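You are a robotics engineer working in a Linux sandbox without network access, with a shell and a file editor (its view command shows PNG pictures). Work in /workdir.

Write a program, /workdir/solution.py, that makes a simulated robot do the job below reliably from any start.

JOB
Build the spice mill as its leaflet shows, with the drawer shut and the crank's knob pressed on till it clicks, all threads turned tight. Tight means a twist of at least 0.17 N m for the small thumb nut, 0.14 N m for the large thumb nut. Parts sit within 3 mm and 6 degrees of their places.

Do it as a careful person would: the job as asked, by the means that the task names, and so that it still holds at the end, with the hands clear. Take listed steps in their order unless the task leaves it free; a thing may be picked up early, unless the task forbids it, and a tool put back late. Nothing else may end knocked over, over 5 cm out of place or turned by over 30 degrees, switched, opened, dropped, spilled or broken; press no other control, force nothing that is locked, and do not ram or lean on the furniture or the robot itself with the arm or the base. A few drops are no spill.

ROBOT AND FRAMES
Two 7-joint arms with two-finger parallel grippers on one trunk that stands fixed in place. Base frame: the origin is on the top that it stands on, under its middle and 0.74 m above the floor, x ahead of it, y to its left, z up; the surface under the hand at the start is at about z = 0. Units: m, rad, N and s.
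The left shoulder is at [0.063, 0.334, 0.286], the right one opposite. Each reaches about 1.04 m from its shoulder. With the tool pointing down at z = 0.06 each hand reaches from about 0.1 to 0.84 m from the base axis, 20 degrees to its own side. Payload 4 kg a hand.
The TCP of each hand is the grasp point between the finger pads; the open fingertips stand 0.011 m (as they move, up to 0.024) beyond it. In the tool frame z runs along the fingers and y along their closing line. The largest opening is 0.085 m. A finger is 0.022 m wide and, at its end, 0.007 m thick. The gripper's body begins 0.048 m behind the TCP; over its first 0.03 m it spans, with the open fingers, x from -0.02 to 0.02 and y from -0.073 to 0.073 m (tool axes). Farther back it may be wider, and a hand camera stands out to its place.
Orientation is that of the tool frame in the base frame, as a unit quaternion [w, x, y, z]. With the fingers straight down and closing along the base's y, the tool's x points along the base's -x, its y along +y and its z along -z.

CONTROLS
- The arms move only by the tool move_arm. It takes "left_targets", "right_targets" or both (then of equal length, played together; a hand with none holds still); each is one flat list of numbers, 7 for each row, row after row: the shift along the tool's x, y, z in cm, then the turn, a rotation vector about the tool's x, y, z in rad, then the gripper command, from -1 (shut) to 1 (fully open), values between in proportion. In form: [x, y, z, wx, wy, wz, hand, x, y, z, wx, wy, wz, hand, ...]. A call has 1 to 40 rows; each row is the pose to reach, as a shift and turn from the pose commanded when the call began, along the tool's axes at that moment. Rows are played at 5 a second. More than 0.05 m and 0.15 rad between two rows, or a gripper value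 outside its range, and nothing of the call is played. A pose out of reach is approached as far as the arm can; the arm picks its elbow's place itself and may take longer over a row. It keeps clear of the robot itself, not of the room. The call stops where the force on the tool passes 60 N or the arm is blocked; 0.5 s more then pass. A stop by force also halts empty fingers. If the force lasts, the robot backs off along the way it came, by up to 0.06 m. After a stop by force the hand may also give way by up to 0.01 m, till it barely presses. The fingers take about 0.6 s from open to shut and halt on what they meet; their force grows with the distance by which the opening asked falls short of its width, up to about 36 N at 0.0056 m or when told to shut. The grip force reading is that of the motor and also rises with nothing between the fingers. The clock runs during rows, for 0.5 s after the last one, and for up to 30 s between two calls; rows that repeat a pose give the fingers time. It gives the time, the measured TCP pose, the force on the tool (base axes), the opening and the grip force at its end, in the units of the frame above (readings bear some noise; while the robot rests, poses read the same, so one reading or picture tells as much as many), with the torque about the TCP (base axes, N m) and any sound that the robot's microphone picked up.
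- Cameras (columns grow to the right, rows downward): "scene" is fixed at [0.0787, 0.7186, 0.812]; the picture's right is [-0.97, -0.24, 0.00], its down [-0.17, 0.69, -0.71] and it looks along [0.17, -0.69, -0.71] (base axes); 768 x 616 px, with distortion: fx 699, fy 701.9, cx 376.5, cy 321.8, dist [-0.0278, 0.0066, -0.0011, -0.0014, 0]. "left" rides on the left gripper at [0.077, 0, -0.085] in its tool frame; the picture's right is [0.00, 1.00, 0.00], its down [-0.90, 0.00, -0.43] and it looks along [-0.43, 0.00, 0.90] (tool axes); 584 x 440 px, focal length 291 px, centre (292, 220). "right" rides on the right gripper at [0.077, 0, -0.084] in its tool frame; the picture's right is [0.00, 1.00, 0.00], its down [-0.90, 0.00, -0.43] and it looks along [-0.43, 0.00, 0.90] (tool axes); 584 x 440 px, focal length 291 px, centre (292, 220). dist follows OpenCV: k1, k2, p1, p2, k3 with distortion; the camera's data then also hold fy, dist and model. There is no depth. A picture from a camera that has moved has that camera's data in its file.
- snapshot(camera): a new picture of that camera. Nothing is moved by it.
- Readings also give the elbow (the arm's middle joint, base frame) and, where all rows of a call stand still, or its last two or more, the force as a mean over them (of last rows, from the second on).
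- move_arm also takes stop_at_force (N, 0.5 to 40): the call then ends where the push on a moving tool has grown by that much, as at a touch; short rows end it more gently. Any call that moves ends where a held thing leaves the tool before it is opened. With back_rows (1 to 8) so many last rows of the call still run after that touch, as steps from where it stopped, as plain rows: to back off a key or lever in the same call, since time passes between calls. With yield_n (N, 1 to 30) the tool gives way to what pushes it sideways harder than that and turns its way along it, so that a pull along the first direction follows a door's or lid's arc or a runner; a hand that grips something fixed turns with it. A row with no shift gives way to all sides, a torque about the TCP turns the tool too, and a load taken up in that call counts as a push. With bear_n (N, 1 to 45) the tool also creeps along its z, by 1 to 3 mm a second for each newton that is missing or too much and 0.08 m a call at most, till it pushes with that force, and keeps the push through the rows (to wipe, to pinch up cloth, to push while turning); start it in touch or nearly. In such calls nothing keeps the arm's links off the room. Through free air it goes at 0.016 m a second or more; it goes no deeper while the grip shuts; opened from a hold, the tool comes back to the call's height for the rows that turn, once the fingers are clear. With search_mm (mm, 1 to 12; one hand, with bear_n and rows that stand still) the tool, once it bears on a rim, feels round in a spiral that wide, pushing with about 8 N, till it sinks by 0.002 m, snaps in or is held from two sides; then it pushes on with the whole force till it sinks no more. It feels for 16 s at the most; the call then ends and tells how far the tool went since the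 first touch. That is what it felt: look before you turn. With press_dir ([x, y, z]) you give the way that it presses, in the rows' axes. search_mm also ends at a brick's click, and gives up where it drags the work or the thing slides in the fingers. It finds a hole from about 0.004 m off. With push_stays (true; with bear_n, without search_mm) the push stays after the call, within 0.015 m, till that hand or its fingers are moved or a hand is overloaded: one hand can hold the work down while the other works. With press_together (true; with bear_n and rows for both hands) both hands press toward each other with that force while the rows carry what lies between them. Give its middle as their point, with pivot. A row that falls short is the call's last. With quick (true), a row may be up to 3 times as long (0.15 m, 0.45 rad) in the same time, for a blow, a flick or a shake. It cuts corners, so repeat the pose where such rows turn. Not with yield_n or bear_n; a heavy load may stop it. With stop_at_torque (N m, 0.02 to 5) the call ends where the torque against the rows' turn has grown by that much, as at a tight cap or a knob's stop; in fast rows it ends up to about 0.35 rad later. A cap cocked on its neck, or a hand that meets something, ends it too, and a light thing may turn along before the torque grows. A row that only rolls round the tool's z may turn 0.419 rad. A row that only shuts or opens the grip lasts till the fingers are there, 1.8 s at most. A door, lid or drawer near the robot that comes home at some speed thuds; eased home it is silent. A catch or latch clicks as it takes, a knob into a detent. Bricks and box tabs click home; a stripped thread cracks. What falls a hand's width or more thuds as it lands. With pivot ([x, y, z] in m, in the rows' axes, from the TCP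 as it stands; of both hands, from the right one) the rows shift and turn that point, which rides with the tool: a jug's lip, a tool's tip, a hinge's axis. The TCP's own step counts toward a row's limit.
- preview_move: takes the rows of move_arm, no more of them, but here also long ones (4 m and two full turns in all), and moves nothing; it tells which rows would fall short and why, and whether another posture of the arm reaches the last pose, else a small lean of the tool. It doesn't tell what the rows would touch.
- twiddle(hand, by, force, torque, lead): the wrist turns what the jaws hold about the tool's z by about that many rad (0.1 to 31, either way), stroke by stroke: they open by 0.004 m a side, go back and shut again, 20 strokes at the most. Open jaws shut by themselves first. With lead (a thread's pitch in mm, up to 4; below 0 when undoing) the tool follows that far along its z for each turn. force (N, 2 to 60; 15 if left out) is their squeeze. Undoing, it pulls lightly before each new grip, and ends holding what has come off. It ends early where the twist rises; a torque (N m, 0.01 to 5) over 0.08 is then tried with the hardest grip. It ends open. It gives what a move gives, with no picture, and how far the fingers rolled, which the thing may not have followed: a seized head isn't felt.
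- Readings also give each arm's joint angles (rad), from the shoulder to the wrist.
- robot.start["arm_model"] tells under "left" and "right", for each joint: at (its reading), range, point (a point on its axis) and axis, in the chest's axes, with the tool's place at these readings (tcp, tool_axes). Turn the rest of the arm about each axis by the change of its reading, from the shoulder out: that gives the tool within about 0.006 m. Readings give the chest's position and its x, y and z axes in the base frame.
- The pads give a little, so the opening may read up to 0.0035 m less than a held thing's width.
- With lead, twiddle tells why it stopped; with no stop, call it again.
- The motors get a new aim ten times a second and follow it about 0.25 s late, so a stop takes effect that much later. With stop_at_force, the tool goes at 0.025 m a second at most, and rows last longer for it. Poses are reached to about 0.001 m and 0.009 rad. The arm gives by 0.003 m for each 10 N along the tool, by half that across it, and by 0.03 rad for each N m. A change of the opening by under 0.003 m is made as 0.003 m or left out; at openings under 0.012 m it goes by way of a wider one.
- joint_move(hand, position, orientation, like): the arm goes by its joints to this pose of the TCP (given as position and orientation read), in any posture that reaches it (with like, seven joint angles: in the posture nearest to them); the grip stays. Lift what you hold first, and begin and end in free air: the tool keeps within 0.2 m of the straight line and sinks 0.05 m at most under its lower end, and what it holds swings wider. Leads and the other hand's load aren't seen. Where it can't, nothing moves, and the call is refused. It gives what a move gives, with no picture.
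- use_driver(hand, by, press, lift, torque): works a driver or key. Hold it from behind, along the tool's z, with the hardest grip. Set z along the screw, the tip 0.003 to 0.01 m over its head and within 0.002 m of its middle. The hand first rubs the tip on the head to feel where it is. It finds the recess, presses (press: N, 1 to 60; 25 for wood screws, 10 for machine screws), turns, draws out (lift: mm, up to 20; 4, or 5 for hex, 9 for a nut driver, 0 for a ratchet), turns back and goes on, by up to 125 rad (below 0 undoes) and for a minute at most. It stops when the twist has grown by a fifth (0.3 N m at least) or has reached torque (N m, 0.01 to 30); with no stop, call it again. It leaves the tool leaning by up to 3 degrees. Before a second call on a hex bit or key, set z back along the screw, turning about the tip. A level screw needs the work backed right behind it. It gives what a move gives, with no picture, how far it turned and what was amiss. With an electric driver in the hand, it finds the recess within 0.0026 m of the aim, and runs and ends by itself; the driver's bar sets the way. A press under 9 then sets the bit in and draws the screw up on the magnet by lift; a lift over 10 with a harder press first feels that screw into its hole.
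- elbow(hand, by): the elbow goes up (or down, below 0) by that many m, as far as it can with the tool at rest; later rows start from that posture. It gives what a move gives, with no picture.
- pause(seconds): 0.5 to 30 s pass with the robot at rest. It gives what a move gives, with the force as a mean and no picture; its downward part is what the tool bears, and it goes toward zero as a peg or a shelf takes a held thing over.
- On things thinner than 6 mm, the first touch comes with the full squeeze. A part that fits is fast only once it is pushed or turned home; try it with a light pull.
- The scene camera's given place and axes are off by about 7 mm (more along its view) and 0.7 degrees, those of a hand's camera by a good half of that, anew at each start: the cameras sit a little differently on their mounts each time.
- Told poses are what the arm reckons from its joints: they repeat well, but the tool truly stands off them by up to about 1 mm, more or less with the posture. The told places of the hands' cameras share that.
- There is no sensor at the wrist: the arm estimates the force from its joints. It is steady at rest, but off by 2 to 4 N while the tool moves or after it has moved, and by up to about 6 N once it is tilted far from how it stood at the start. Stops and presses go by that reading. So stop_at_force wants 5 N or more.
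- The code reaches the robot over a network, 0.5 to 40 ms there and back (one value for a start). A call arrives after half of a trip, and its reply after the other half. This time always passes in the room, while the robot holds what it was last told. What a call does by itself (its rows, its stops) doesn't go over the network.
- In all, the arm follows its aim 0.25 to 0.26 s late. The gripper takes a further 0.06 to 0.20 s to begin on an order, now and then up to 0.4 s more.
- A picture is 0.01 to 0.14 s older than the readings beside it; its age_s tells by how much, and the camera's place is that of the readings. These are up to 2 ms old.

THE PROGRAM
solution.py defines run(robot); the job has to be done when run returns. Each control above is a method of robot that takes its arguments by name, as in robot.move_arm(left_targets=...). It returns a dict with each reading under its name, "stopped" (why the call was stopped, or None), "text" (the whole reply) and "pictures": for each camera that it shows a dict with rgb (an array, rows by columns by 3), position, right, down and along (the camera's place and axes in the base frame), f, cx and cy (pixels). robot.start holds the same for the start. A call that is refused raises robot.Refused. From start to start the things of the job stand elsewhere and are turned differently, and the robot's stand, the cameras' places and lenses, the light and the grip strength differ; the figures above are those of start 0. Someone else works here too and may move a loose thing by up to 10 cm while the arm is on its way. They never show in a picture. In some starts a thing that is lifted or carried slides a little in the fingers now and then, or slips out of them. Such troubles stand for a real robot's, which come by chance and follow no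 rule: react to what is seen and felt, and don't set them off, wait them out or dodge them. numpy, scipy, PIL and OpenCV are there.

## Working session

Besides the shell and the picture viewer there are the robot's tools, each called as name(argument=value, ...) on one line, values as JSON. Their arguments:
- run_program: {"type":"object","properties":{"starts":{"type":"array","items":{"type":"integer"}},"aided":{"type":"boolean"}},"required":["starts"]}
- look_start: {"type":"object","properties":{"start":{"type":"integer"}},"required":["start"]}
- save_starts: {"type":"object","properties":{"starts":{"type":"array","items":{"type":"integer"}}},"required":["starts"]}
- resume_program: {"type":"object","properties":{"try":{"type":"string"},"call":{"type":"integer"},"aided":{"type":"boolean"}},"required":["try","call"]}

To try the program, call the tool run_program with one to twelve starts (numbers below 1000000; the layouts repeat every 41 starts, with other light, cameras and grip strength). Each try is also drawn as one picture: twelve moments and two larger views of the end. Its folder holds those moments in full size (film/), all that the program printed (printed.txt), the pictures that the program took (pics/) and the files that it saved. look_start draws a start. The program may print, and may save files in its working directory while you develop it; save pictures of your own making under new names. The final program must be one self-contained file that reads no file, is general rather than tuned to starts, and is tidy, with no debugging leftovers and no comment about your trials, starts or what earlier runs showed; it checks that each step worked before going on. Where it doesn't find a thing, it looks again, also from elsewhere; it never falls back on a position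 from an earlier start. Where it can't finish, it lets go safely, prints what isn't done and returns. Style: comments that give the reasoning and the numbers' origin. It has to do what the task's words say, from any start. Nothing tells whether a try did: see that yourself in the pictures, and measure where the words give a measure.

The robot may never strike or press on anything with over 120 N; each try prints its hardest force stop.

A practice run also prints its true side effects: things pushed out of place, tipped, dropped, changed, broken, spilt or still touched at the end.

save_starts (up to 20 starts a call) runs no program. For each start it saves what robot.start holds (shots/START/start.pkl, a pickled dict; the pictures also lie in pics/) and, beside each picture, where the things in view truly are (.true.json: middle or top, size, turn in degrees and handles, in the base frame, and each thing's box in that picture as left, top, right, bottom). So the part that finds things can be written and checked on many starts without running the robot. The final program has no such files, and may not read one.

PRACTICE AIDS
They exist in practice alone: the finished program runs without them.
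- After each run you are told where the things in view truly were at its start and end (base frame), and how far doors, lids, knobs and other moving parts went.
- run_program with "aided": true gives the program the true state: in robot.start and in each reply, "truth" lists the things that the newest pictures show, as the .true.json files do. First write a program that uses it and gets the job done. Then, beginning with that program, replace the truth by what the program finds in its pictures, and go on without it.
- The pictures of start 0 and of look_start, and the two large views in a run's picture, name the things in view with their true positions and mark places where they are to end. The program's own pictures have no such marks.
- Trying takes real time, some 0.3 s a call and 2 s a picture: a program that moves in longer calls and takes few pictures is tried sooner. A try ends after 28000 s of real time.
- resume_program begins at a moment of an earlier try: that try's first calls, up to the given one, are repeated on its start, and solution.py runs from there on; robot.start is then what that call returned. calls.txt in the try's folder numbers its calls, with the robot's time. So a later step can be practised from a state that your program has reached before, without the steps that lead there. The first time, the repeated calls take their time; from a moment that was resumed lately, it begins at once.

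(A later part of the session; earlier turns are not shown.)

run_program(starts=[40,97,98,99,100,101,102,103,104,105,106,107])

```text
start 40: the program ran to its end; ended at 1583 s after 474 calls; force stops 0; side effects: none; picture: runs/039_start40/film.png
truly, at the start (base frame, m): mill drawer middle [0.131, 0.125, 0.019], turned 72.0 degrees; lower burr middle [0.278, -0.215, 0.007], turned 179.0 degrees; copper bush middle [0.235, -0.274, 0.005], turned -168.0 degrees; upper burr middle [0.472, -0.241, 0.051], turned 21.0 degrees; green burr ring middle [0.127, -0.089, 0.018], turned -74.0 degrees; hopper middle [0.309, 0.23, 0.023], turned -68.0 degrees; pillar middle [0.241, -0.077, 0.018], turned -85.0 degrees; pillar middle [0.22, -0.2, 0.018], turned -122.0 degrees; red fibre washer middle [0.183, 0.043, 0.004], turned -41.0 degrees; hopper lid middle [0.473, 0.268, 0.011], turned 170.0 degrees; crank middle [0.462, 0.107, 0.014], turned 83.0 degrees; steel collar middle [0.294, -0.295, 0.004], turned -11.0 degrees; small thumb nut middle [0.256, -0.011, 0.007], turned 126.0 degrees; large thumb nut middle [0.121, -0.229, 0.007], turned -71.0 degrees; crank knob middle [0.41, -0.032, 0.013], turned 83.0 degrees; food waste caddy lid middle [0.547, -0.65, 0.366], turned to -0.0 degrees (shut 0.0, open 108.0)
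truly, at the end (base frame, m): mill drawer middle [0.335, -0.056, 0.031], turned -90.0 degrees; upper burr middle [0.345, -0.057, 0.132], turned 0.0 degrees; green burr ring middle [0.345, -0.057, 0.084], turned -78.0 degrees; hopper middle [0.345, -0.057, 0.125], turned -90.0 degrees; pillar middle [0.345, -0.135, 0.084], turned -113.0 degrees; red fibre washer middle [0.345, -0.135, 0.114], turned 136.0 degrees; pillar middle [0.345, 0.021, 0.084], turned -120.0 degrees; red fibre washer middle [0.345, 0.021, 0.114], turned -86.0 degrees; hopper lid middle [0.345, -0.057, 0.153], turned 174.0 degrees; crank middle [0.345, -0.098, 0.18], turned -90.0 degrees; steel collar middle [0.345, -0.057, 0.187], turned -13.0 degrees; small thumb nut middle [0.345, -0.135, 0.125], turned 88.0 degrees; small thumb nut middle [0.345, 0.021, 0.125], turned 133.0 degrees; large thumb nut middle [0.345, -0.057, 0.199], turned -96.0 degrees; crank knob middle [0.346, -0.143, 0.19], turned -177.0 degrees; spice mill leaflet middle [0.621, -0.057, 0.133], turned -90.0 degrees
truly, parts that move: food waste caddy lid turns from 0 (shut) to 108 (open) degrees: -0 at the start, -0 to -0 on the way, -0 at the end

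start 97: the program ran to its end; ended at 1605 s after 488 calls; force stops 0; side effects: none; picture: runs/039_start97/film.png
truly, at the start (base frame, m): mill drawer middle [0.063, -0.126, 0.019], turned -118.0 degrees; copper bush middle [0.225, -0.452, 0.005], turned -4.0 degrees; upper burr middle [0.264, -0.176, 0.051], turned -118.0 degrees; green burr ring middle [0.314, -0.396, 0.018], turned 58.0 degrees; hopper middle [0.409, 0.054, 0.023], turned -42.0 degrees; pillar middle [0.504, -0.459, 0.018], turned 112.0 degrees; red fibre washer middle [0.49, -0.177, 0.004], turned 72.0 degrees; pillar middle [0.116, -0.498, 0.018], turned 13.0 degrees; hopper lid middle [0.505, -0.271, 0.011], turned 177.0 degrees; crank middle [0.433, -0.452, 0.014], turned 97.0 degrees; steel collar middle [0.495, -0.419, 0.004], turned -92.0 degrees; small thumb nut middle [0.25, -0.05, 0.007], turned 106.0 degrees; small thumb nut middle [0.103, 0.089, 0.007], turned 48.0 degrees; large thumb nut middle [0.372, -0.531, 0.007], turned 44.0 degrees; crank knob middle [0.327, -0.286, 0.013], turned 147.0 degrees; spice mill leaflet middle [0.672, -0.222, 0.133], turned -91.0 degrees
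truly, at the end (base frame, m): mill drawer middle [0.385, -0.208, 0.031], turned -90.0 degrees; upper burr middle [0.395, -0.207, 0.132], turned -89.0 degrees; green burr ring middle [0.395, -0.206, 0.084], turned 57.0 degrees; hopper middle [0.395, -0.207, 0.125], turned -90.0 degrees; pillar middle [0.395, -0.285, 0.084], turned 109.0 degrees; red fibre washer middle [0.395, -0.285, 0.114], turned 12.0 degrees; pillar middle [0.395, -0.129, 0.084], turned 28.0 degrees; red fibre washer middle [0.395, -0.129, 0.114], turned 5.0 degrees; hopper lid middle [0.395, -0.207, 0.153], turned 178.0 degrees; crank middle [0.395, -0.248, 0.18], turned -90.0 degrees; steel collar middle [0.395, -0.207, 0.187], turned -106.0 degrees; small thumb nut middle [0.395, -0.285, 0.125], turned 114.0 degrees; small thumb nut middle [0.395, -0.129, 0.125], turned 59.0 degrees; large thumb nut middle [0.395, -0.207, 0.199], turned 53.0 degrees; crank knob middle [0.395, -0.293, 0.19], turned 60.0 degrees; spice mill leaflet middle [0.672, -0.222, 0.133], turned -91.0 degrees

start 98: the program ran to its end; ended at 1641 s after 493 calls; force stops 0; side effects: none; picture: runs/039_start98/film.png
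truly, at the start (base frame, m): mill drawer middle [0.27, 0.019, 0.019], turned -10.0 degrees; lower burr middle [0.496, -0.449, 0.007], turned -177.0 degrees; copper bush middle [0.201, -0.387, 0.005], turned -78.0 degrees; upper burr middle [0.484, -0.329, 0.051], turned -48.0 degrees; green burr ring middle [0.091, -0.431, 0.018], turned 108.0 degrees; hopper middle [0.391, 0.031, 0.023], turned -90.0 degrees; pillar middle [0.303, -0.176, 0.018], turned -104.0 degrees; red fibre washer middle [0.197, 0.067, 0.004], turned -54.0 degrees; pillar middle [0.246, -0.456, 0.018], turned -106.0 degrees; red fibre washer middle [0.311, 0.17, 0.004], turned -160.0 degrees; hopper lid middle [0.502, 0.023, 0.011], turned 168.0 degrees; crank middle [0.416, -0.438, 0.014], turned -88.0 degrees; steel collar middle [0.246, -0.24, 0.004], turned -29.0 degrees; small thumb nut middle [0.518, -0.182, 0.007], turned 157.0 degrees; small thumb nut middle [0.297, 0.125, 0.007], turned 70.0 degrees; large thumb nut middle [0.269, -0.375, 0.007], turned 68.0 degrees
truly, at the end (base frame, m): mill drawer middle [0.385, -0.206, 0.031], turned -90.0 degrees; lower burr middle [0.395, -0.207, 0.073], turned -178.0 degrees; copper bush middle [0.395, -0.207, 0.085], turned -76.0 degrees; upper burr middle [0.395, -0.207, 0.132], turned -90.0 degrees; green burr ring middle [0.395, -0.208, 0.084], turned 124.0 degrees; hopper middle [0.395, -0.208, 0.125], turned -90.0 degrees; pillar middle [0.395, -0.285, 0.084], turned -104.0 degrees; red fibre washer middle [0.395, -0.129, 0.114], turned -84.0 degrees; pillar middle [0.395, -0.129, 0.084], turned -120.0 degrees; red fibre washer middle [0.395, -0.284, 0.114], turned -178.0 degrees; hopper lid middle [0.395, -0.207, 0.153], turned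 167.0 degrees; crank middle [0.395, -0.248, 0.18], turned -90.0 degrees; steel collar middle [0.395, -0.207, 0.187], turned -38.0 degrees; small thumb nut middle [0.395, -0.285, 0.125], turned 165.0 degrees; small thumb nut middle [0.395, -0.129, 0.125], turned 78.0 degrees; large thumb nut middle [0.395, -0.207, 0.199], turned 76.0 degrees

start 99: the program ran to its end; ended at 1490 s after 457 calls; force stops 0; side effects: none; picture: runs/039_start99/film.png
truly, at the start (base frame, m): mill drawer middle [0.238, -0.373, 0.019], turned -30.0 degrees; lower burr middle [0.294, -0.849, 0.007], turned -64.0 degrees; copper bush middle [0.298, -0.681, 0.005], turned -176.0 degrees; upper burr middle [0.53, -0.485, 0.051], turned -58.0 degrees; green burr ring middle [0.266, -0.498, 0.018], turned 72.0 degrees; hopper middle [0.349, -0.317, 0.023], turned -91.0 degrees; pillar middle [0.284, -0.724, 0.018], turned -16.0 degrees; red fibre washer middle [0.444, -0.187, 0.004], turned -149.0 degrees; pillar middle [0.152, -0.703, 0.018], turned 132.0 degrees; red fibre washer middle [0.354, -0.169, 0.004], turned 48.0 degrees; hopper lid middle [0.459, -0.362, 0.011], turned -1.0 degrees; crank middle [0.224, -0.701, 0.014], turned 90.0 degrees; steel collar middle [0.455, -0.741, 0.004], turned 29.0 degrees; small thumb nut middle [0.185, -0.526, 0.007], turned -86.0 degrees; small thumb nut middle [0.068, -0.452, 0.007], turned 172.0 degrees; large thumb nut middle [0.452, -0.811, 0.007], turned 62.0 degrees
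truly, at the end (base frame, m): mill drawer middle [0.385, -0.558, 0.031], turned -90.0 degrees; upper burr middle [0.395, -0.557, 0.132], turned -89.0 degrees; green burr ring middle [0.396, -0.557, 0.084], turned 78.0 degrees; hopper middle [0.395, -0.557, 0.125], turned -90.0 degrees; pillar middle [0.395, -0.636, 0.084], turned -16.0 degrees; red fibre washer middle [0.395, -0.635, 0.114], turned -164.0 degrees; pillar middle [0.395, -0.479, 0.084], turned 130.0 degrees; red fibre washer middle [0.395, -0.48, 0.114], turned 45.0 degrees; hopper lid middle [0.395, -0.557, 0.153], turned -2.0 degrees; crank middle [0.395, -0.598, 0.18], turned -90.0 degrees; steel collar middle [0.395, -0.557, 0.187], turned 13.0 degrees; small thumb nut middle [0.395, -0.479, 0.125], turned -82.0 degrees; small thumb nut middle [0.395, -0.635, 0.125], turned -175.0 degrees; large thumb nut middle [0.395, -0.557, 0.199], turned 72.0 degrees; crank knob middle [0.395, -0.643, 0.19], turned -91.0 degrees; spice mill leaflet middle [0.679, -0.557, 0.133], turned -90.0 degrees

start 100: the program ran to its end; ended at 1516 s after 428 calls; force stops 0; side effects: none; picture: runs/039_start100/film.png
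truly, at the start (base frame, m): mill drawer middle [0.51, 0.04, 0.019], turned -175.0 degrees; lower burr middle [0.252, -0.225, 0.007], turned -82.0 degrees; copper bush middle [0.281, -0.038, 0.005], turned 132.0 degrees; upper burr middle [0.511, -0.207, 0.051], turned 133.0 degrees; green burr ring middle [0.081, -0.213, 0.018], turned 109.0 degrees; hopper middle [0.397, 0.118, 0.023], turned -99.0 degrees; pillar middle [0.229, -0.15, 0.018], turned -5.0 degrees; red fibre washer middle [0.243, 0.05, 0.004], turned -162.0 degrees; pillar middle [0.242, -0.108, 0.018], turned 10.0 degrees; red fibre washer middle [0.193, 0.01, 0.004], turned -86.0 degrees; hopper lid middle [0.61, 0.177, 0.011], turned 2.0 degrees; crank middle [0.491, -0.334, 0.014], turned -123.0 degrees; steel collar middle [0.185, -0.134, 0.004], turned -168.0 degrees; small thumb nut middle [0.325, 0.252, 0.007], turned -17.0 degrees; small thumb nut middle [0.29, 0.033, 0.007], turned 168.0 degrees; large thumb nut middle [0.403, -0.404, 0.007], turned 29.0 degrees
truly, at the end (base frame, m): mill drawer middle [0.385, -0.107, 0.031], turned -90.0 degrees; upper burr middle [0.395, -0.107, 0.132], turned 90.0 degrees; green burr ring middle [0.396, -0.106, 0.084], turned 109.0 degrees; hopper middle [0.395, -0.108, 0.125], turned -90.0 degrees; pillar middle [0.395, -0.029, 0.084], turned -4.0 degrees; red fibre washer middle [0.395, -0.185, 0.114], turned -161.0 degrees; pillar middle [0.395, -0.185, 0.084], turned 8.0 degrees; red fibre washer middle [0.395, -0.029, 0.114], turned -132.0 degrees; hopper lid middle [0.396, -0.107, 0.153], turned -6.0 degrees; crank middle [0.395, -0.148, 0.18], turned -90.0 degrees; steel collar middle [0.395, -0.107, 0.187], turned -179.0 degrees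; small thumb nut middle [0.395, -0.029, 0.125], turned -11.0 degrees; small thumb nut middle [0.395, -0.185, 0.125], turned 172.0 degrees; large thumb nut middle [0.395, -0.107, 0.199], turned 46.0 degrees; crank knob middle [0.395, -0.193, 0.19], turned -42.0 degrees; spice mill leaflet middle [0.663, -0.13, 0.133], turned -90.0 degrees

start 101: the program ran to its end; ended at 1702 s after 468 calls; force stops 0; side effects: none; picture: runs/039_start101/film.png
truly, at the start (base frame, m): mill drawer middle [0.361, 0.096, 0.019], turned -46.0 degrees; lower burr middle [0.501, -0.109, 0.007], turned -51.0 degrees; copper bush middle [0.185, -0.384, 0.005], turned -89.0 degrees; upper burr middle [0.259, -0.205, 0.051], turned -112.0 degrees; green burr ring middle [0.245, -0.081, 0.018], turned -44.0 degrees; hopper middle [0.457, 0.216, 0.023], turned 8.0 degrees; pillar middle [0.162, -0.228, 0.018], turned 70.0 degrees; red fibre washer middle [0.294, 0.008, 0.004], turned -34.0 degrees; pillar middle [0.271, -0.27, 0.018], turned 32.0 degrees; red fibre washer middle [0.242, 0.266, 0.004], turned -127.0 degrees; hopper lid middle [0.489, 0.1, 0.011], turned 4.0 degrees; crank middle [0.364, -0.352, 0.014], turned 126.0 degrees; steel collar middle [0.222, -0.315, 0.004], turned 93.0 degrees; small thumb nut middle [0.139, 0.029, 0.007], turned 41.0 degrees; small thumb nut middle [0.194, 0.12, 0.007], turned 147.0 degrees; large thumb nut middle [0.164, -0.159, 0.007], turned 160.0 degrees
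truly, at the end (base frame, m): mill drawer middle [0.385, -0.107, 0.031], turned -90.0 degrees; lower burr middle [0.395, -0.107, 0.073], turned -52.0 degrees; green burr ring middle [0.395, -0.107, 0.084], turned -37.0 degrees; hopper middle [0.395, -0.108, 0.125], turned -90.0 degrees; pillar middle [0.395, -0.029, 0.084], turned 68.0 degrees; red fibre washer middle [0.395, -0.029, 0.114], turned -50.0 degrees; pillar middle [0.395, -0.185, 0.084], turned 3.0 degrees; red fibre washer middle [0.395, -0.185, 0.114], turned -128.0 degrees; hopper lid middle [0.395, -0.108, 0.153], turned 13.0 degrees; crank middle [0.396, -0.148, 0.18], turned -89.0 degrees; steel collar middle [0.395, -0.107, 0.187], turned 81.0 degrees; small thumb nut middle [0.395, -0.029, 0.125], turned 68.0 degrees; small thumb nut middle [0.395, -0.185, 0.125], turned 156.0 degrees; large thumb nut middle [0.395, -0.107, 0.199], turned 167.0 degrees; crank knob middle [0.396, -0.193, 0.19], turned -75.0 degrees; spice mill leaflet middle [0.679, -0.107, 0.133], turned -90.0 degrees

start 102: the program ran to its end; ended at 1664 s after 491 calls; force stops 0; side effects: none; picture: runs/039_start102/film.png
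truly, at the start (base frame, m): mill drawer middle [0.174, -0.085, 0.019], turned 23.0 degrees; lower burr middle [0.28, 0.011, 0.007], turned 36.0 degrees; copper bush middle [0.397, -0.349, 0.005], turned 161.0 degrees; upper burr middle [0.151, -0.347, 0.051], turned 82.0 degrees; green burr ring middle [0.511, -0.153, 0.018], turned 177.0 degrees; hopper middle [0.401, 0.172, 0.023], turned -97.0 degrees; pillar middle [0.138, -0.213, 0.018], turned 51.0 degrees; red fibre washer middle [0.534, 0.109, 0.004], turned -40.0 degrees; pillar middle [0.318, -0.125, 0.018], turned -27.0 degrees; red fibre washer middle [0.262, 0.088, 0.004], turned -52.0 degrees; hopper lid middle [0.499, -0.007, 0.011], turned 95.0 degrees; crank middle [0.244, -0.192, 0.014], turned 29.0 degrees; steel collar middle [0.499, -0.306, 0.004], turned 96.0 degrees; small thumb nut middle [0.347, 0.036, 0.007], turned 154.0 degrees; large thumb nut middle [0.291, -0.31, 0.007], turned 34.0 degrees; crank knob middle [0.552, -0.373, 0.013], turned 1.0 degrees
truly, at the end (base frame, m): mill drawer middle [0.385, -0.107, 0.031], turned -90.0 degrees; lower burr middle [0.395, -0.107, 0.073], turned 37.0 degrees; copper bush middle [0.395, -0.107, 0.085], turned 168.0 degrees; green burr ring middle [0.395, -0.106, 0.084], turned 178.0 degrees; hopper middle [0.395, -0.107, 0.125], turned -90.0 degrees; pillar middle [0.395, -0.185, 0.084], turned 42.0 degrees; red fibre washer middle [0.395, -0.185, 0.114], turned -43.0 degrees; pillar middle [0.395, -0.029, 0.084], turned 165.0 degrees; red fibre washer middle [0.395, -0.029, 0.114], turned -81.0 degrees; hopper lid middle [0.395, -0.107, 0.153], turned 94.0 degrees; crank middle [0.395, -0.147, 0.18], turned -91.0 degrees; steel collar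 middle [0.395, -0.107, 0.187], turned 80.0 degrees; small thumb nut middle [0.395, -0.185, 0.125], turned -93.0 degrees; small thumb nut middle [0.395, -0.029, 0.125], turned -131.0 degrees; large thumb nut middle [0.395, -0.107, 0.199], turned 28.0 degrees; crank knob middle [0.394, -0.193, 0.19], turned 13.0 degrees

start 103: the program ran to its end; ended at 1512 s after 445 calls; force stops 0; side effects: none; picture: runs/039_start103/film.png
truly, at the start (base frame, m): mill drawer middle [0.451, 0.016, 0.019], turned -21.0 degrees; lower burr middle [0.215, -0.153, 0.007], turned 52.0 degrees; copper bush middle [0.502, -0.378, 0.005], turned 109.0 degrees; upper burr middle [0.367, -0.29, 0.051], turned -112.0 degrees; green burr ring middle [0.455, -0.106, 0.018], turned -117.0 degrees; hopper middle [0.319, 0.2, 0.023], turned -72.0 degrees; pillar middle [0.239, -0.004, 0.018], turned 22.0 degrees; red fibre washer middle [0.184, 0.279, 0.004], turned -168.0 degrees; pillar middle [0.181, -0.034, 0.018], turned -44.0 degrees; red fibre washer middle [0.159, 0.168, 0.004], turned 47.0 degrees; hopper lid middle [0.446, 0.145, 0.011], turned -89.0 degrees; crank middle [0.321, -0.218, 0.014], turned -169.0 degrees; steel collar middle [0.094, -0.153, 0.004], turned -72.0 degrees; small thumb nut middle [0.254, -0.062, 0.007], turned -114.0 degrees; small thumb nut middle [0.513, 0.22, 0.007], turned 135.0 degrees; large thumb nut middle [0.255, -0.33, 0.007], turned -48.0 degrees
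truly, at the end (base frame, m): mill drawer middle [0.335, -0.057, 0.031], turned -89.0 degrees; copper bush middle [0.345, -0.057, 0.085], turned 108.0 degrees; upper burr middle [0.345, -0.057, 0.132], turned -91.0 degrees; green burr ring middle [0.346, -0.058, 0.084], turned -117.0 degrees; hopper middle [0.345, -0.057, 0.125], turned -90.0 degrees; pillar middle [0.345, -0.135, 0.084], turned 25.0 degrees; red fibre washer middle [0.345, -0.136, 0.114], turned -168.0 degrees; pillar middle [0.345, 0.021, 0.084], turned -43.0 degrees; red fibre washer middle [0.345, 0.021, 0.114], turned 47.0 degrees; hopper lid middle [0.345, -0.057, 0.153], turned -90.0 degrees; crank middle [0.345, -0.098, 0.18], turned -90.0 degrees; steel collar middle [0.345, -0.057, 0.187], turned -78.0 degrees; small thumb nut middle [0.345, 0.021, 0.125], turned -111.0 degrees; small thumb nut middle [0.345, -0.135, 0.125], turned 141.0 degrees; large thumb nut middle [0.345, -0.057, 0.199], turned -38.0 degrees; crank knob middle [0.345, -0.143, 0.19], turned 108.0 degrees

start 104: the program ran to its end; ended at 1632 s after 513 calls; force stops 0; side effects: none; picture: runs/039_start104/film.png
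truly, at the start (base frame, m): mill drawer middle [0.227, 0.093, 0.019], turned -161.0 degrees; lower burr middle [0.483, -0.241, 0.007], turned -134.0 degrees; copper bush middle [0.174, -0.244, 0.005], turned 81.0 degrees; upper burr middle [0.114, -0.076, 0.051], turned -129.0 degrees; green burr ring middle [0.303, -0.25, 0.018], turned -162.0 degrees; hopper middle [0.365, 0.174, 0.023], turned -94.0 degrees; pillar middle [0.252, -0.108, 0.018], turned -16.0 degrees; red fibre washer middle [0.191, 0.181, 0.004], turned 158.0 degrees; pillar middle [0.425, -0.373, 0.018], turned 159.0 degrees; red fibre washer middle [0.086, 0.182, 0.004], turned -62.0 degrees; hopper lid middle [0.519, 0.247, 0.011], turned 167.0 degrees; crank middle [0.488, -0.131, 0.014], turned 98.0 degrees; steel collar middle [0.235, -0.005, 0.004], turned -41.0 degrees; small thumb nut middle [0.099, 0.094, 0.007], turned -9.0 degrees; small thumb nut middle [0.458, 0.108, 0.007], turned -135.0 degrees; large thumb nut middle [0.384, -0.248, 0.007], turned 168.0 degrees
truly, at the end (base frame, m): mill drawer middle [0.335, -0.057, 0.031], turned -90.0 degrees; lower burr middle [0.345, -0.057, 0.073], turned -135.0 degrees; green burr ring middle [0.345, -0.057, 0.084], turned -160.0 degrees; hopper middle [0.345, -0.057, 0.125], turned -90.0 degrees; pillar middle [0.345, 0.021, 0.084], turned -19.0 degrees; red fibre washer middle [0.345, -0.135, 0.114], turned 114.0 degrees; pillar middle [0.345, -0.135, 0.084], turned 133.0 degrees; red fibre washer middle [0.345, 0.021, 0.114], turned -3.0 degrees; hopper lid middle [0.345, -0.057, 0.153], turned 170.0 degrees; crank middle [0.345, -0.098, 0.18], turned -89.0 degrees; steel collar middle [0.345, -0.057, 0.187], turned -43.0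 degrees; small thumb nut middle [0.345, 0.021, 0.125], turned 23.0 degrees; small thumb nut middle [0.345, -0.135, 0.125], turned -128.0 degrees; large thumb nut middle [0.345, -0.057, 0.199], turned 175.0 degrees; crank knob middle [0.346, -0.143, 0.19], turned -88.0 degrees; spice mill leaflet middle [0.629, -0.057, 0.133], turned -90.0 degrees

start 105: the program ran to its end; ended at 1532 s after 447 calls; force stops 0; side effects: none; picture: runs/039_start105/film.png
truly, at the start (base frame, m): mill drawer middle [0.153, -0.001, 0.019], turned 161.0 degrees; lower burr middle [0.24, -0.322, 0.007], turned -37.0 degrees; copper bush middle [0.373, -0.414, 0.005], turned 3.0 degrees; upper burr middle [0.526, -0.225, 0.051], turned 80.0 degrees; green burr ring middle [0.261, -0.137, 0.018], turned -2.0 degrees; hopper middle [0.381, 0.142, 0.023], turned -95.0 degrees; pillar middle [0.266, -0.203, 0.018], turned 128.0 degrees; red fibre washer middle [0.295, 0.01, 0.004], turned -180.0 degrees; pillar middle [0.662, -0.391, 0.018], turned -103.0 degrees; red fibre washer middle [0.254, 0.036, 0.004], turned 90.0 degrees; hopper lid middle [0.509, 0.039, 0.011], turned -180.0 degrees; crank middle [0.498, -0.353, 0.014], turned -17.0 degrees; steel collar middle [0.471, -0.425, 0.004], turned 37.0 degrees; small thumb nut middle [0.538, 0.134, 0.007], turned -127.0 degrees; small thumb nut middle [0.13, 0.167, 0.007], turned 63.0 degrees; large thumb nut middle [0.512, -0.112, 0.007], turned -159.0 degrees
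truly, at the end (base frame, m): mill drawer middle [0.385, -0.106, 0.031], turned -90.0 degrees; copper bush middle [0.395, -0.107, 0.085], turned 14.0 degrees; upper burr middle [0.395, -0.107, 0.132], turned 89.0 degrees; green burr ring middle [0.395, -0.108, 0.084], turned -10.0 degrees; hopper middle [0.395, -0.106, 0.125], turned -90.0 degrees; pillar middle [0.395, -0.029, 0.084], turned 130.0 degrees; red fibre washer middle [0.395, -0.185, 0.114], turned 135.0 degrees; pillar middle [0.395, -0.185, 0.084], turned -103.0 degrees; red fibre washer middle [0.395, -0.029, 0.114], turned 59.0 degrees; hopper lid middle [0.395, -0.107, 0.153], turned -179.0 degrees; crank middle [0.395, -0.148, 0.18], turned -91.0 degrees; steel collar middle [0.395, -0.107, 0.187], turned 30.0 degrees; small thumb nut middle [0.395, -0.185, 0.125], turned -128.0 degrees; small thumb nut middle [0.395, -0.029, 0.125], turned 32.0 degrees; large thumb nut middle [0.395, -0.107, 0.199], turned -141.0 degrees; crank knob middle [0.395, -0.193, 0.19], turned -90.0 degrees

start 106: the program ran to its end; ended at 1459 s after 414 calls; force stops 0; side effects: none; picture: runs/039_start106/film.png
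truly, at the start (base frame, m): mill drawer middle [0.291, -0.283, 0.019], turned 8.0 degrees; lower burr middle [0.152, -0.211, 0.007], turned -70.0 degrees; copper bush middle [0.235, -0.15, 0.005], turned -75.0 degrees; upper burr middle [0.503, -0.293, 0.051], turned -179.0 degrees; green burr ring middle [0.424, -0.286, 0.018], turned 147.0 degrees; hopper middle [0.5, 0.143, 0.023], turned -88.0 degrees; pillar middle [0.153, -0.337, 0.018], turned -78.0 degrees; pillar middle [0.266, -0.399, 0.018], turned 154.0 degrees; red fibre washer middle [0.3, -0.042, 0.004], turned 144.0 degrees; hopper lid middle [0.504, -0.05, 0.011], turned -92.0 degrees; crank middle [0.564, -0.381, 0.014], turned -14.0 degrees; steel collar middle [0.304, -0.109, 0.004], turned 167.0 degrees; small thumb nut middle [0.52, -0.162, 0.007], turned -83.0 degrees; large thumb nut middle [0.338, -0.411, 0.007], turned 90.0 degrees; crank knob middle [0.254, -0.096, 0.013], turned 2.0 degrees; spice mill leaflet middle [0.674, -0.102, 0.133], turned -90.0 degrees
truly, at the end (base frame, m): mill drawer middle [0.385, -0.106, 0.031], turned -90.0 degrees; upper burr middle [0.395, -0.107, 0.132], turned 180.0 degrees; green burr ring middle [0.396, -0.107, 0.084], turned 148.0 degrees; hopper middle [0.395, -0.108, 0.125], turned -90.0 degrees; pillar middle [0.395, -0.029, 0.084], turned -77.0 degrees; red fibre washer middle [0.395, -0.185, 0.114], turned -62.0 degrees; pillar middle [0.394, -0.185, 0.084], turned 140.0 degrees; red fibre washer middle [0.395, -0.029, 0.114], turned 140.0 degrees; hopper lid middle [0.395, -0.107, 0.153], turned -91.0 degrees; crank middle [0.396, -0.148, 0.18], turned -90.0 degrees; steel collar middle [0.395, -0.107, 0.187], turned 162.0 degrees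; small thumb nut middle [0.395, -0.029, 0.125], turned -43.0 degrees; small thumb nut middle [0.395, -0.185, 0.125], turned -103.0 degrees; large thumb nut middle [0.395, -0.107, 0.199], turned 125.0 degrees; crank knob middle [0.396, -0.193, 0.19], turned -43.0 degrees; spice mill leaflet middle [0.674, -0.102, 0.133], turned -90.0 degrees

start 107: the program ran to its end; ended at 1521 s after 407 calls; force stops 0; side effects: none; picture: runs/039_start107/film.png
truly, at the start (base frame, m): mill drawer middle [0.262, 0.112, 0.019], turned -110.0 degrees; lower burr middle [0.259, -0.028, 0.007], turned 31.0 degrees; copper bush middle [0.179, -0.007, 0.005], turned -14.0 degrees; upper burr middle [0.518, -0.201, 0.051], turned -27.0 degrees; green burr ring middle [0.238, -0.266, 0.018], turned 104.0 degrees; hopper middle [0.524, 0.215, 0.023], turned 5.0 degrees; pillar middle [0.544, -0.145, 0.018], turned -86.0 degrees; red fibre washer middle [0.498, -0.04, 0.004], turned -77.0 degrees; pillar middle [0.525, -0.315, 0.018], turned -120.0 degrees; red fibre washer middle [0.203, -0.123, 0.004], turned -69.0 degrees; hopper lid middle [0.509, 0.067, 0.011], turned -110.0 degrees; crank middle [0.317, -0.262, 0.014], turned -74.0 degrees; steel collar middle [0.278, -0.137, 0.004], turned 49.0 degrees; small thumb nut middle [0.116, 0.031, 0.007], turned -115.0 degrees; small thumb nut middle [0.277, 0.208, 0.007], turned 96.0 degrees; large thumb nut middle [0.531, -0.091, 0.007], turned -82.0 degrees
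truly, at the end (base frame, m): mill drawer middle [0.385, -0.107, 0.031], turned -89.0 degrees; lower burr middle [0.395, -0.107, 0.073], turned 15.0 degrees; upper burr middle [0.395, -0.107, 0.132], turned -1.0 degrees; green burr ring middle [0.395, -0.107, 0.084], turned 101.0 degrees; hopper middle [0.395, -0.107, 0.125], turned -90.0 degrees; pillar middle [0.395, -0.03, 0.084], turned -89.0 degrees; red fibre washer middle [0.395, -0.185, 0.114], turned -76.0 degrees; pillar middle [0.395, -0.186, 0.084], turned -121.0 degrees; red fibre washer middle [0.395, -0.029, 0.114], turned -68.0 degrees; hopper lid middle [0.395, -0.107, 0.153], turned -113.0 degrees; crank middle [0.395, -0.148, 0.18], turned -90.0 degrees; steel collar middle [0.395, -0.107, 0.187], turned 42.0 degrees; small thumb nut middle [0.395, -0.029, 0.125], turned 14.0 degrees; small thumb nut middle [0.395, -0.185, 0.125], turned 104.0 degrees; large thumb nut middle [0.395, -0.107, 0.199], turned -87.0 degrees; crank knob middle [0.395, -0.193, 0.19], turned -87.0 degrees
```

```bash
cd /workdir; ls; ls runs | tail -15; ls runs/039_start98 runs/039_start98/film; wc -l solution.py; md5sum solution.py
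```

```text
L
LL
LQ
a.txt
b.txt
build.py
c.txt
cal.pkl
cal.py
dev
e.py
geo.py
lib.py
lint.py
log.txt
millfit.py
mont.py
o1.txt
o2.txt
partfit.py
pics
rectify.py
runs
shots
solution.py
src
start0
stats.py
stats2.py
strips.pkl
sub.py
t1.py
t10.py
t11.py
t12.py
t13.py
t14.py
t15.py
t16.py
t17.py
t18.py
t19.py
t2.py
t20.py
t21.py
t22.py
t23.py
t24.py
t25.py
t26.py
t27.py
t28.py
t29.py
t3.py
t30.py
t31.py
t32.py
t33.py
t34.py
t35.py
t36.py
t37.py
t38.py
t39.py
t4.py
t40.py
t41.py
t42.py
t43.py
t44.py
t45.py
t46.py
t47.py
t48.py
t49.py
t5.py
t50.py
t51.py
t52.py
t53.py
t54.py
t55.py
t56.py
t57.py
t58.py
t59.py
t6.py
t60.py
t61.py
t62.py
t63.py
t64.py
t65.py
t66.py
t67.py
t68.py
t69.py
t7.py
t70.py
t71.py
t72.py
t73.py
t74.py
t75.py
t76.py
t77.py
t78.py
t79.py
t8.py
t80.py
t9.py
tr.py
v
zoom.py
038_start94
038_start95
038_start96
039_start100
039_start101
039_start102
039_start103
039_start104
039_start105
039_start106
039_start107
039_start40
039_start97
039_start98
039_start99
runs/039_start98:
calls.txt
film
film.png
pics
printed.txt
solution.py

runs/039_start98/film:
00_0s.png
01_59s.png
02_118s.png
03_180s.png
04_234s.png
05_340s.png
06_440s.png
07_607s.png
08_851s.png
09_1215s.png
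10_1465s.png
11_1641s.png
2423 solution.py
5f7d61bc9dadc7c39f7c59432cb1d06f  solution.py
```

```bash
cd /workdir; for d in runs/039_*; do echo $d $(wc -l < $d/calls.txt) $(ls $d/pics/*.png | wc -l) "printed:" $(wc -c < $d/printed.txt); done; head -30 runs/039_start98/calls.txt; tail -20 runs/039_start98/calls.txt
```

```text
runs/039_start100 428 74 printed: 0
runs/039_start101 468 79 printed: 0
runs/039_start102 491 89 printed: 0
runs/039_start103 445 76 printed: 0
runs/039_start104 513 88 printed: 0
runs/039_start105 447 78 printed: 0
runs/039_start106 414 72 printed: 0
runs/039_start107 407 70 printed: 0
runs/039_start40 474 81 printed: 0
runs/039_start97 488 82 printed: 0
runs/039_start98 493 86 printed: 0
runs/039_start99 457 78 printed: 0
1 13.7 s joint_move
2 14.4 s move_arm
3 14.4 s snapshot
4 15.5 s move_arm
5 18.4 s joint_move
6 18.4 s snapshot
7 19.1 s move_arm
8 21.3 s joint_move
9 21.4 s snapshot
10 22.1 s move_arm
11 24.3 s joint_move
12 24.3 s snapshot
13 25.1 s move_arm
14 42.4 s joint_move
15 42.4 s snapshot
16 43.1 s move_arm
17 53.9 s joint_move
18 53.9 s snapshot
19 54.6 s move_arm
20 58.7 s joint_move
21 58.7 s snapshot
22 59.5 s move_arm
23 62.0 s joint_move
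24 62.0 s snapshot
25 93.3 s move_arm
26 104.6 s joint_move
27 106.8 s move_arm
28 106.8 s snapshot
29 107.8 s move_arm
30 111.3 s move_arm
474 1593.9 s move_arm
475 1597.0 s move_arm
476 1599.2 s move_arm
477 1600.3 s move_arm
478 1601.6 s move_arm
479 1613.5 s joint_move
480 1615.1 s move_arm
481 1618.0 s move_arm
482 1618.9 s move_arm
483 1619.8 s move_arm
484 1620.8 s move_arm
485 1621.7 s move_arm
486 1622.6 s move_arm
487 1624.4 s move_arm
488 1625.5 s move_arm
489 1630.3 s joint_move
490 1630.3 s snapshot
491 1631.1 s move_arm
492 1640.6 s joint_move
493 1640.7 s snapshot
```

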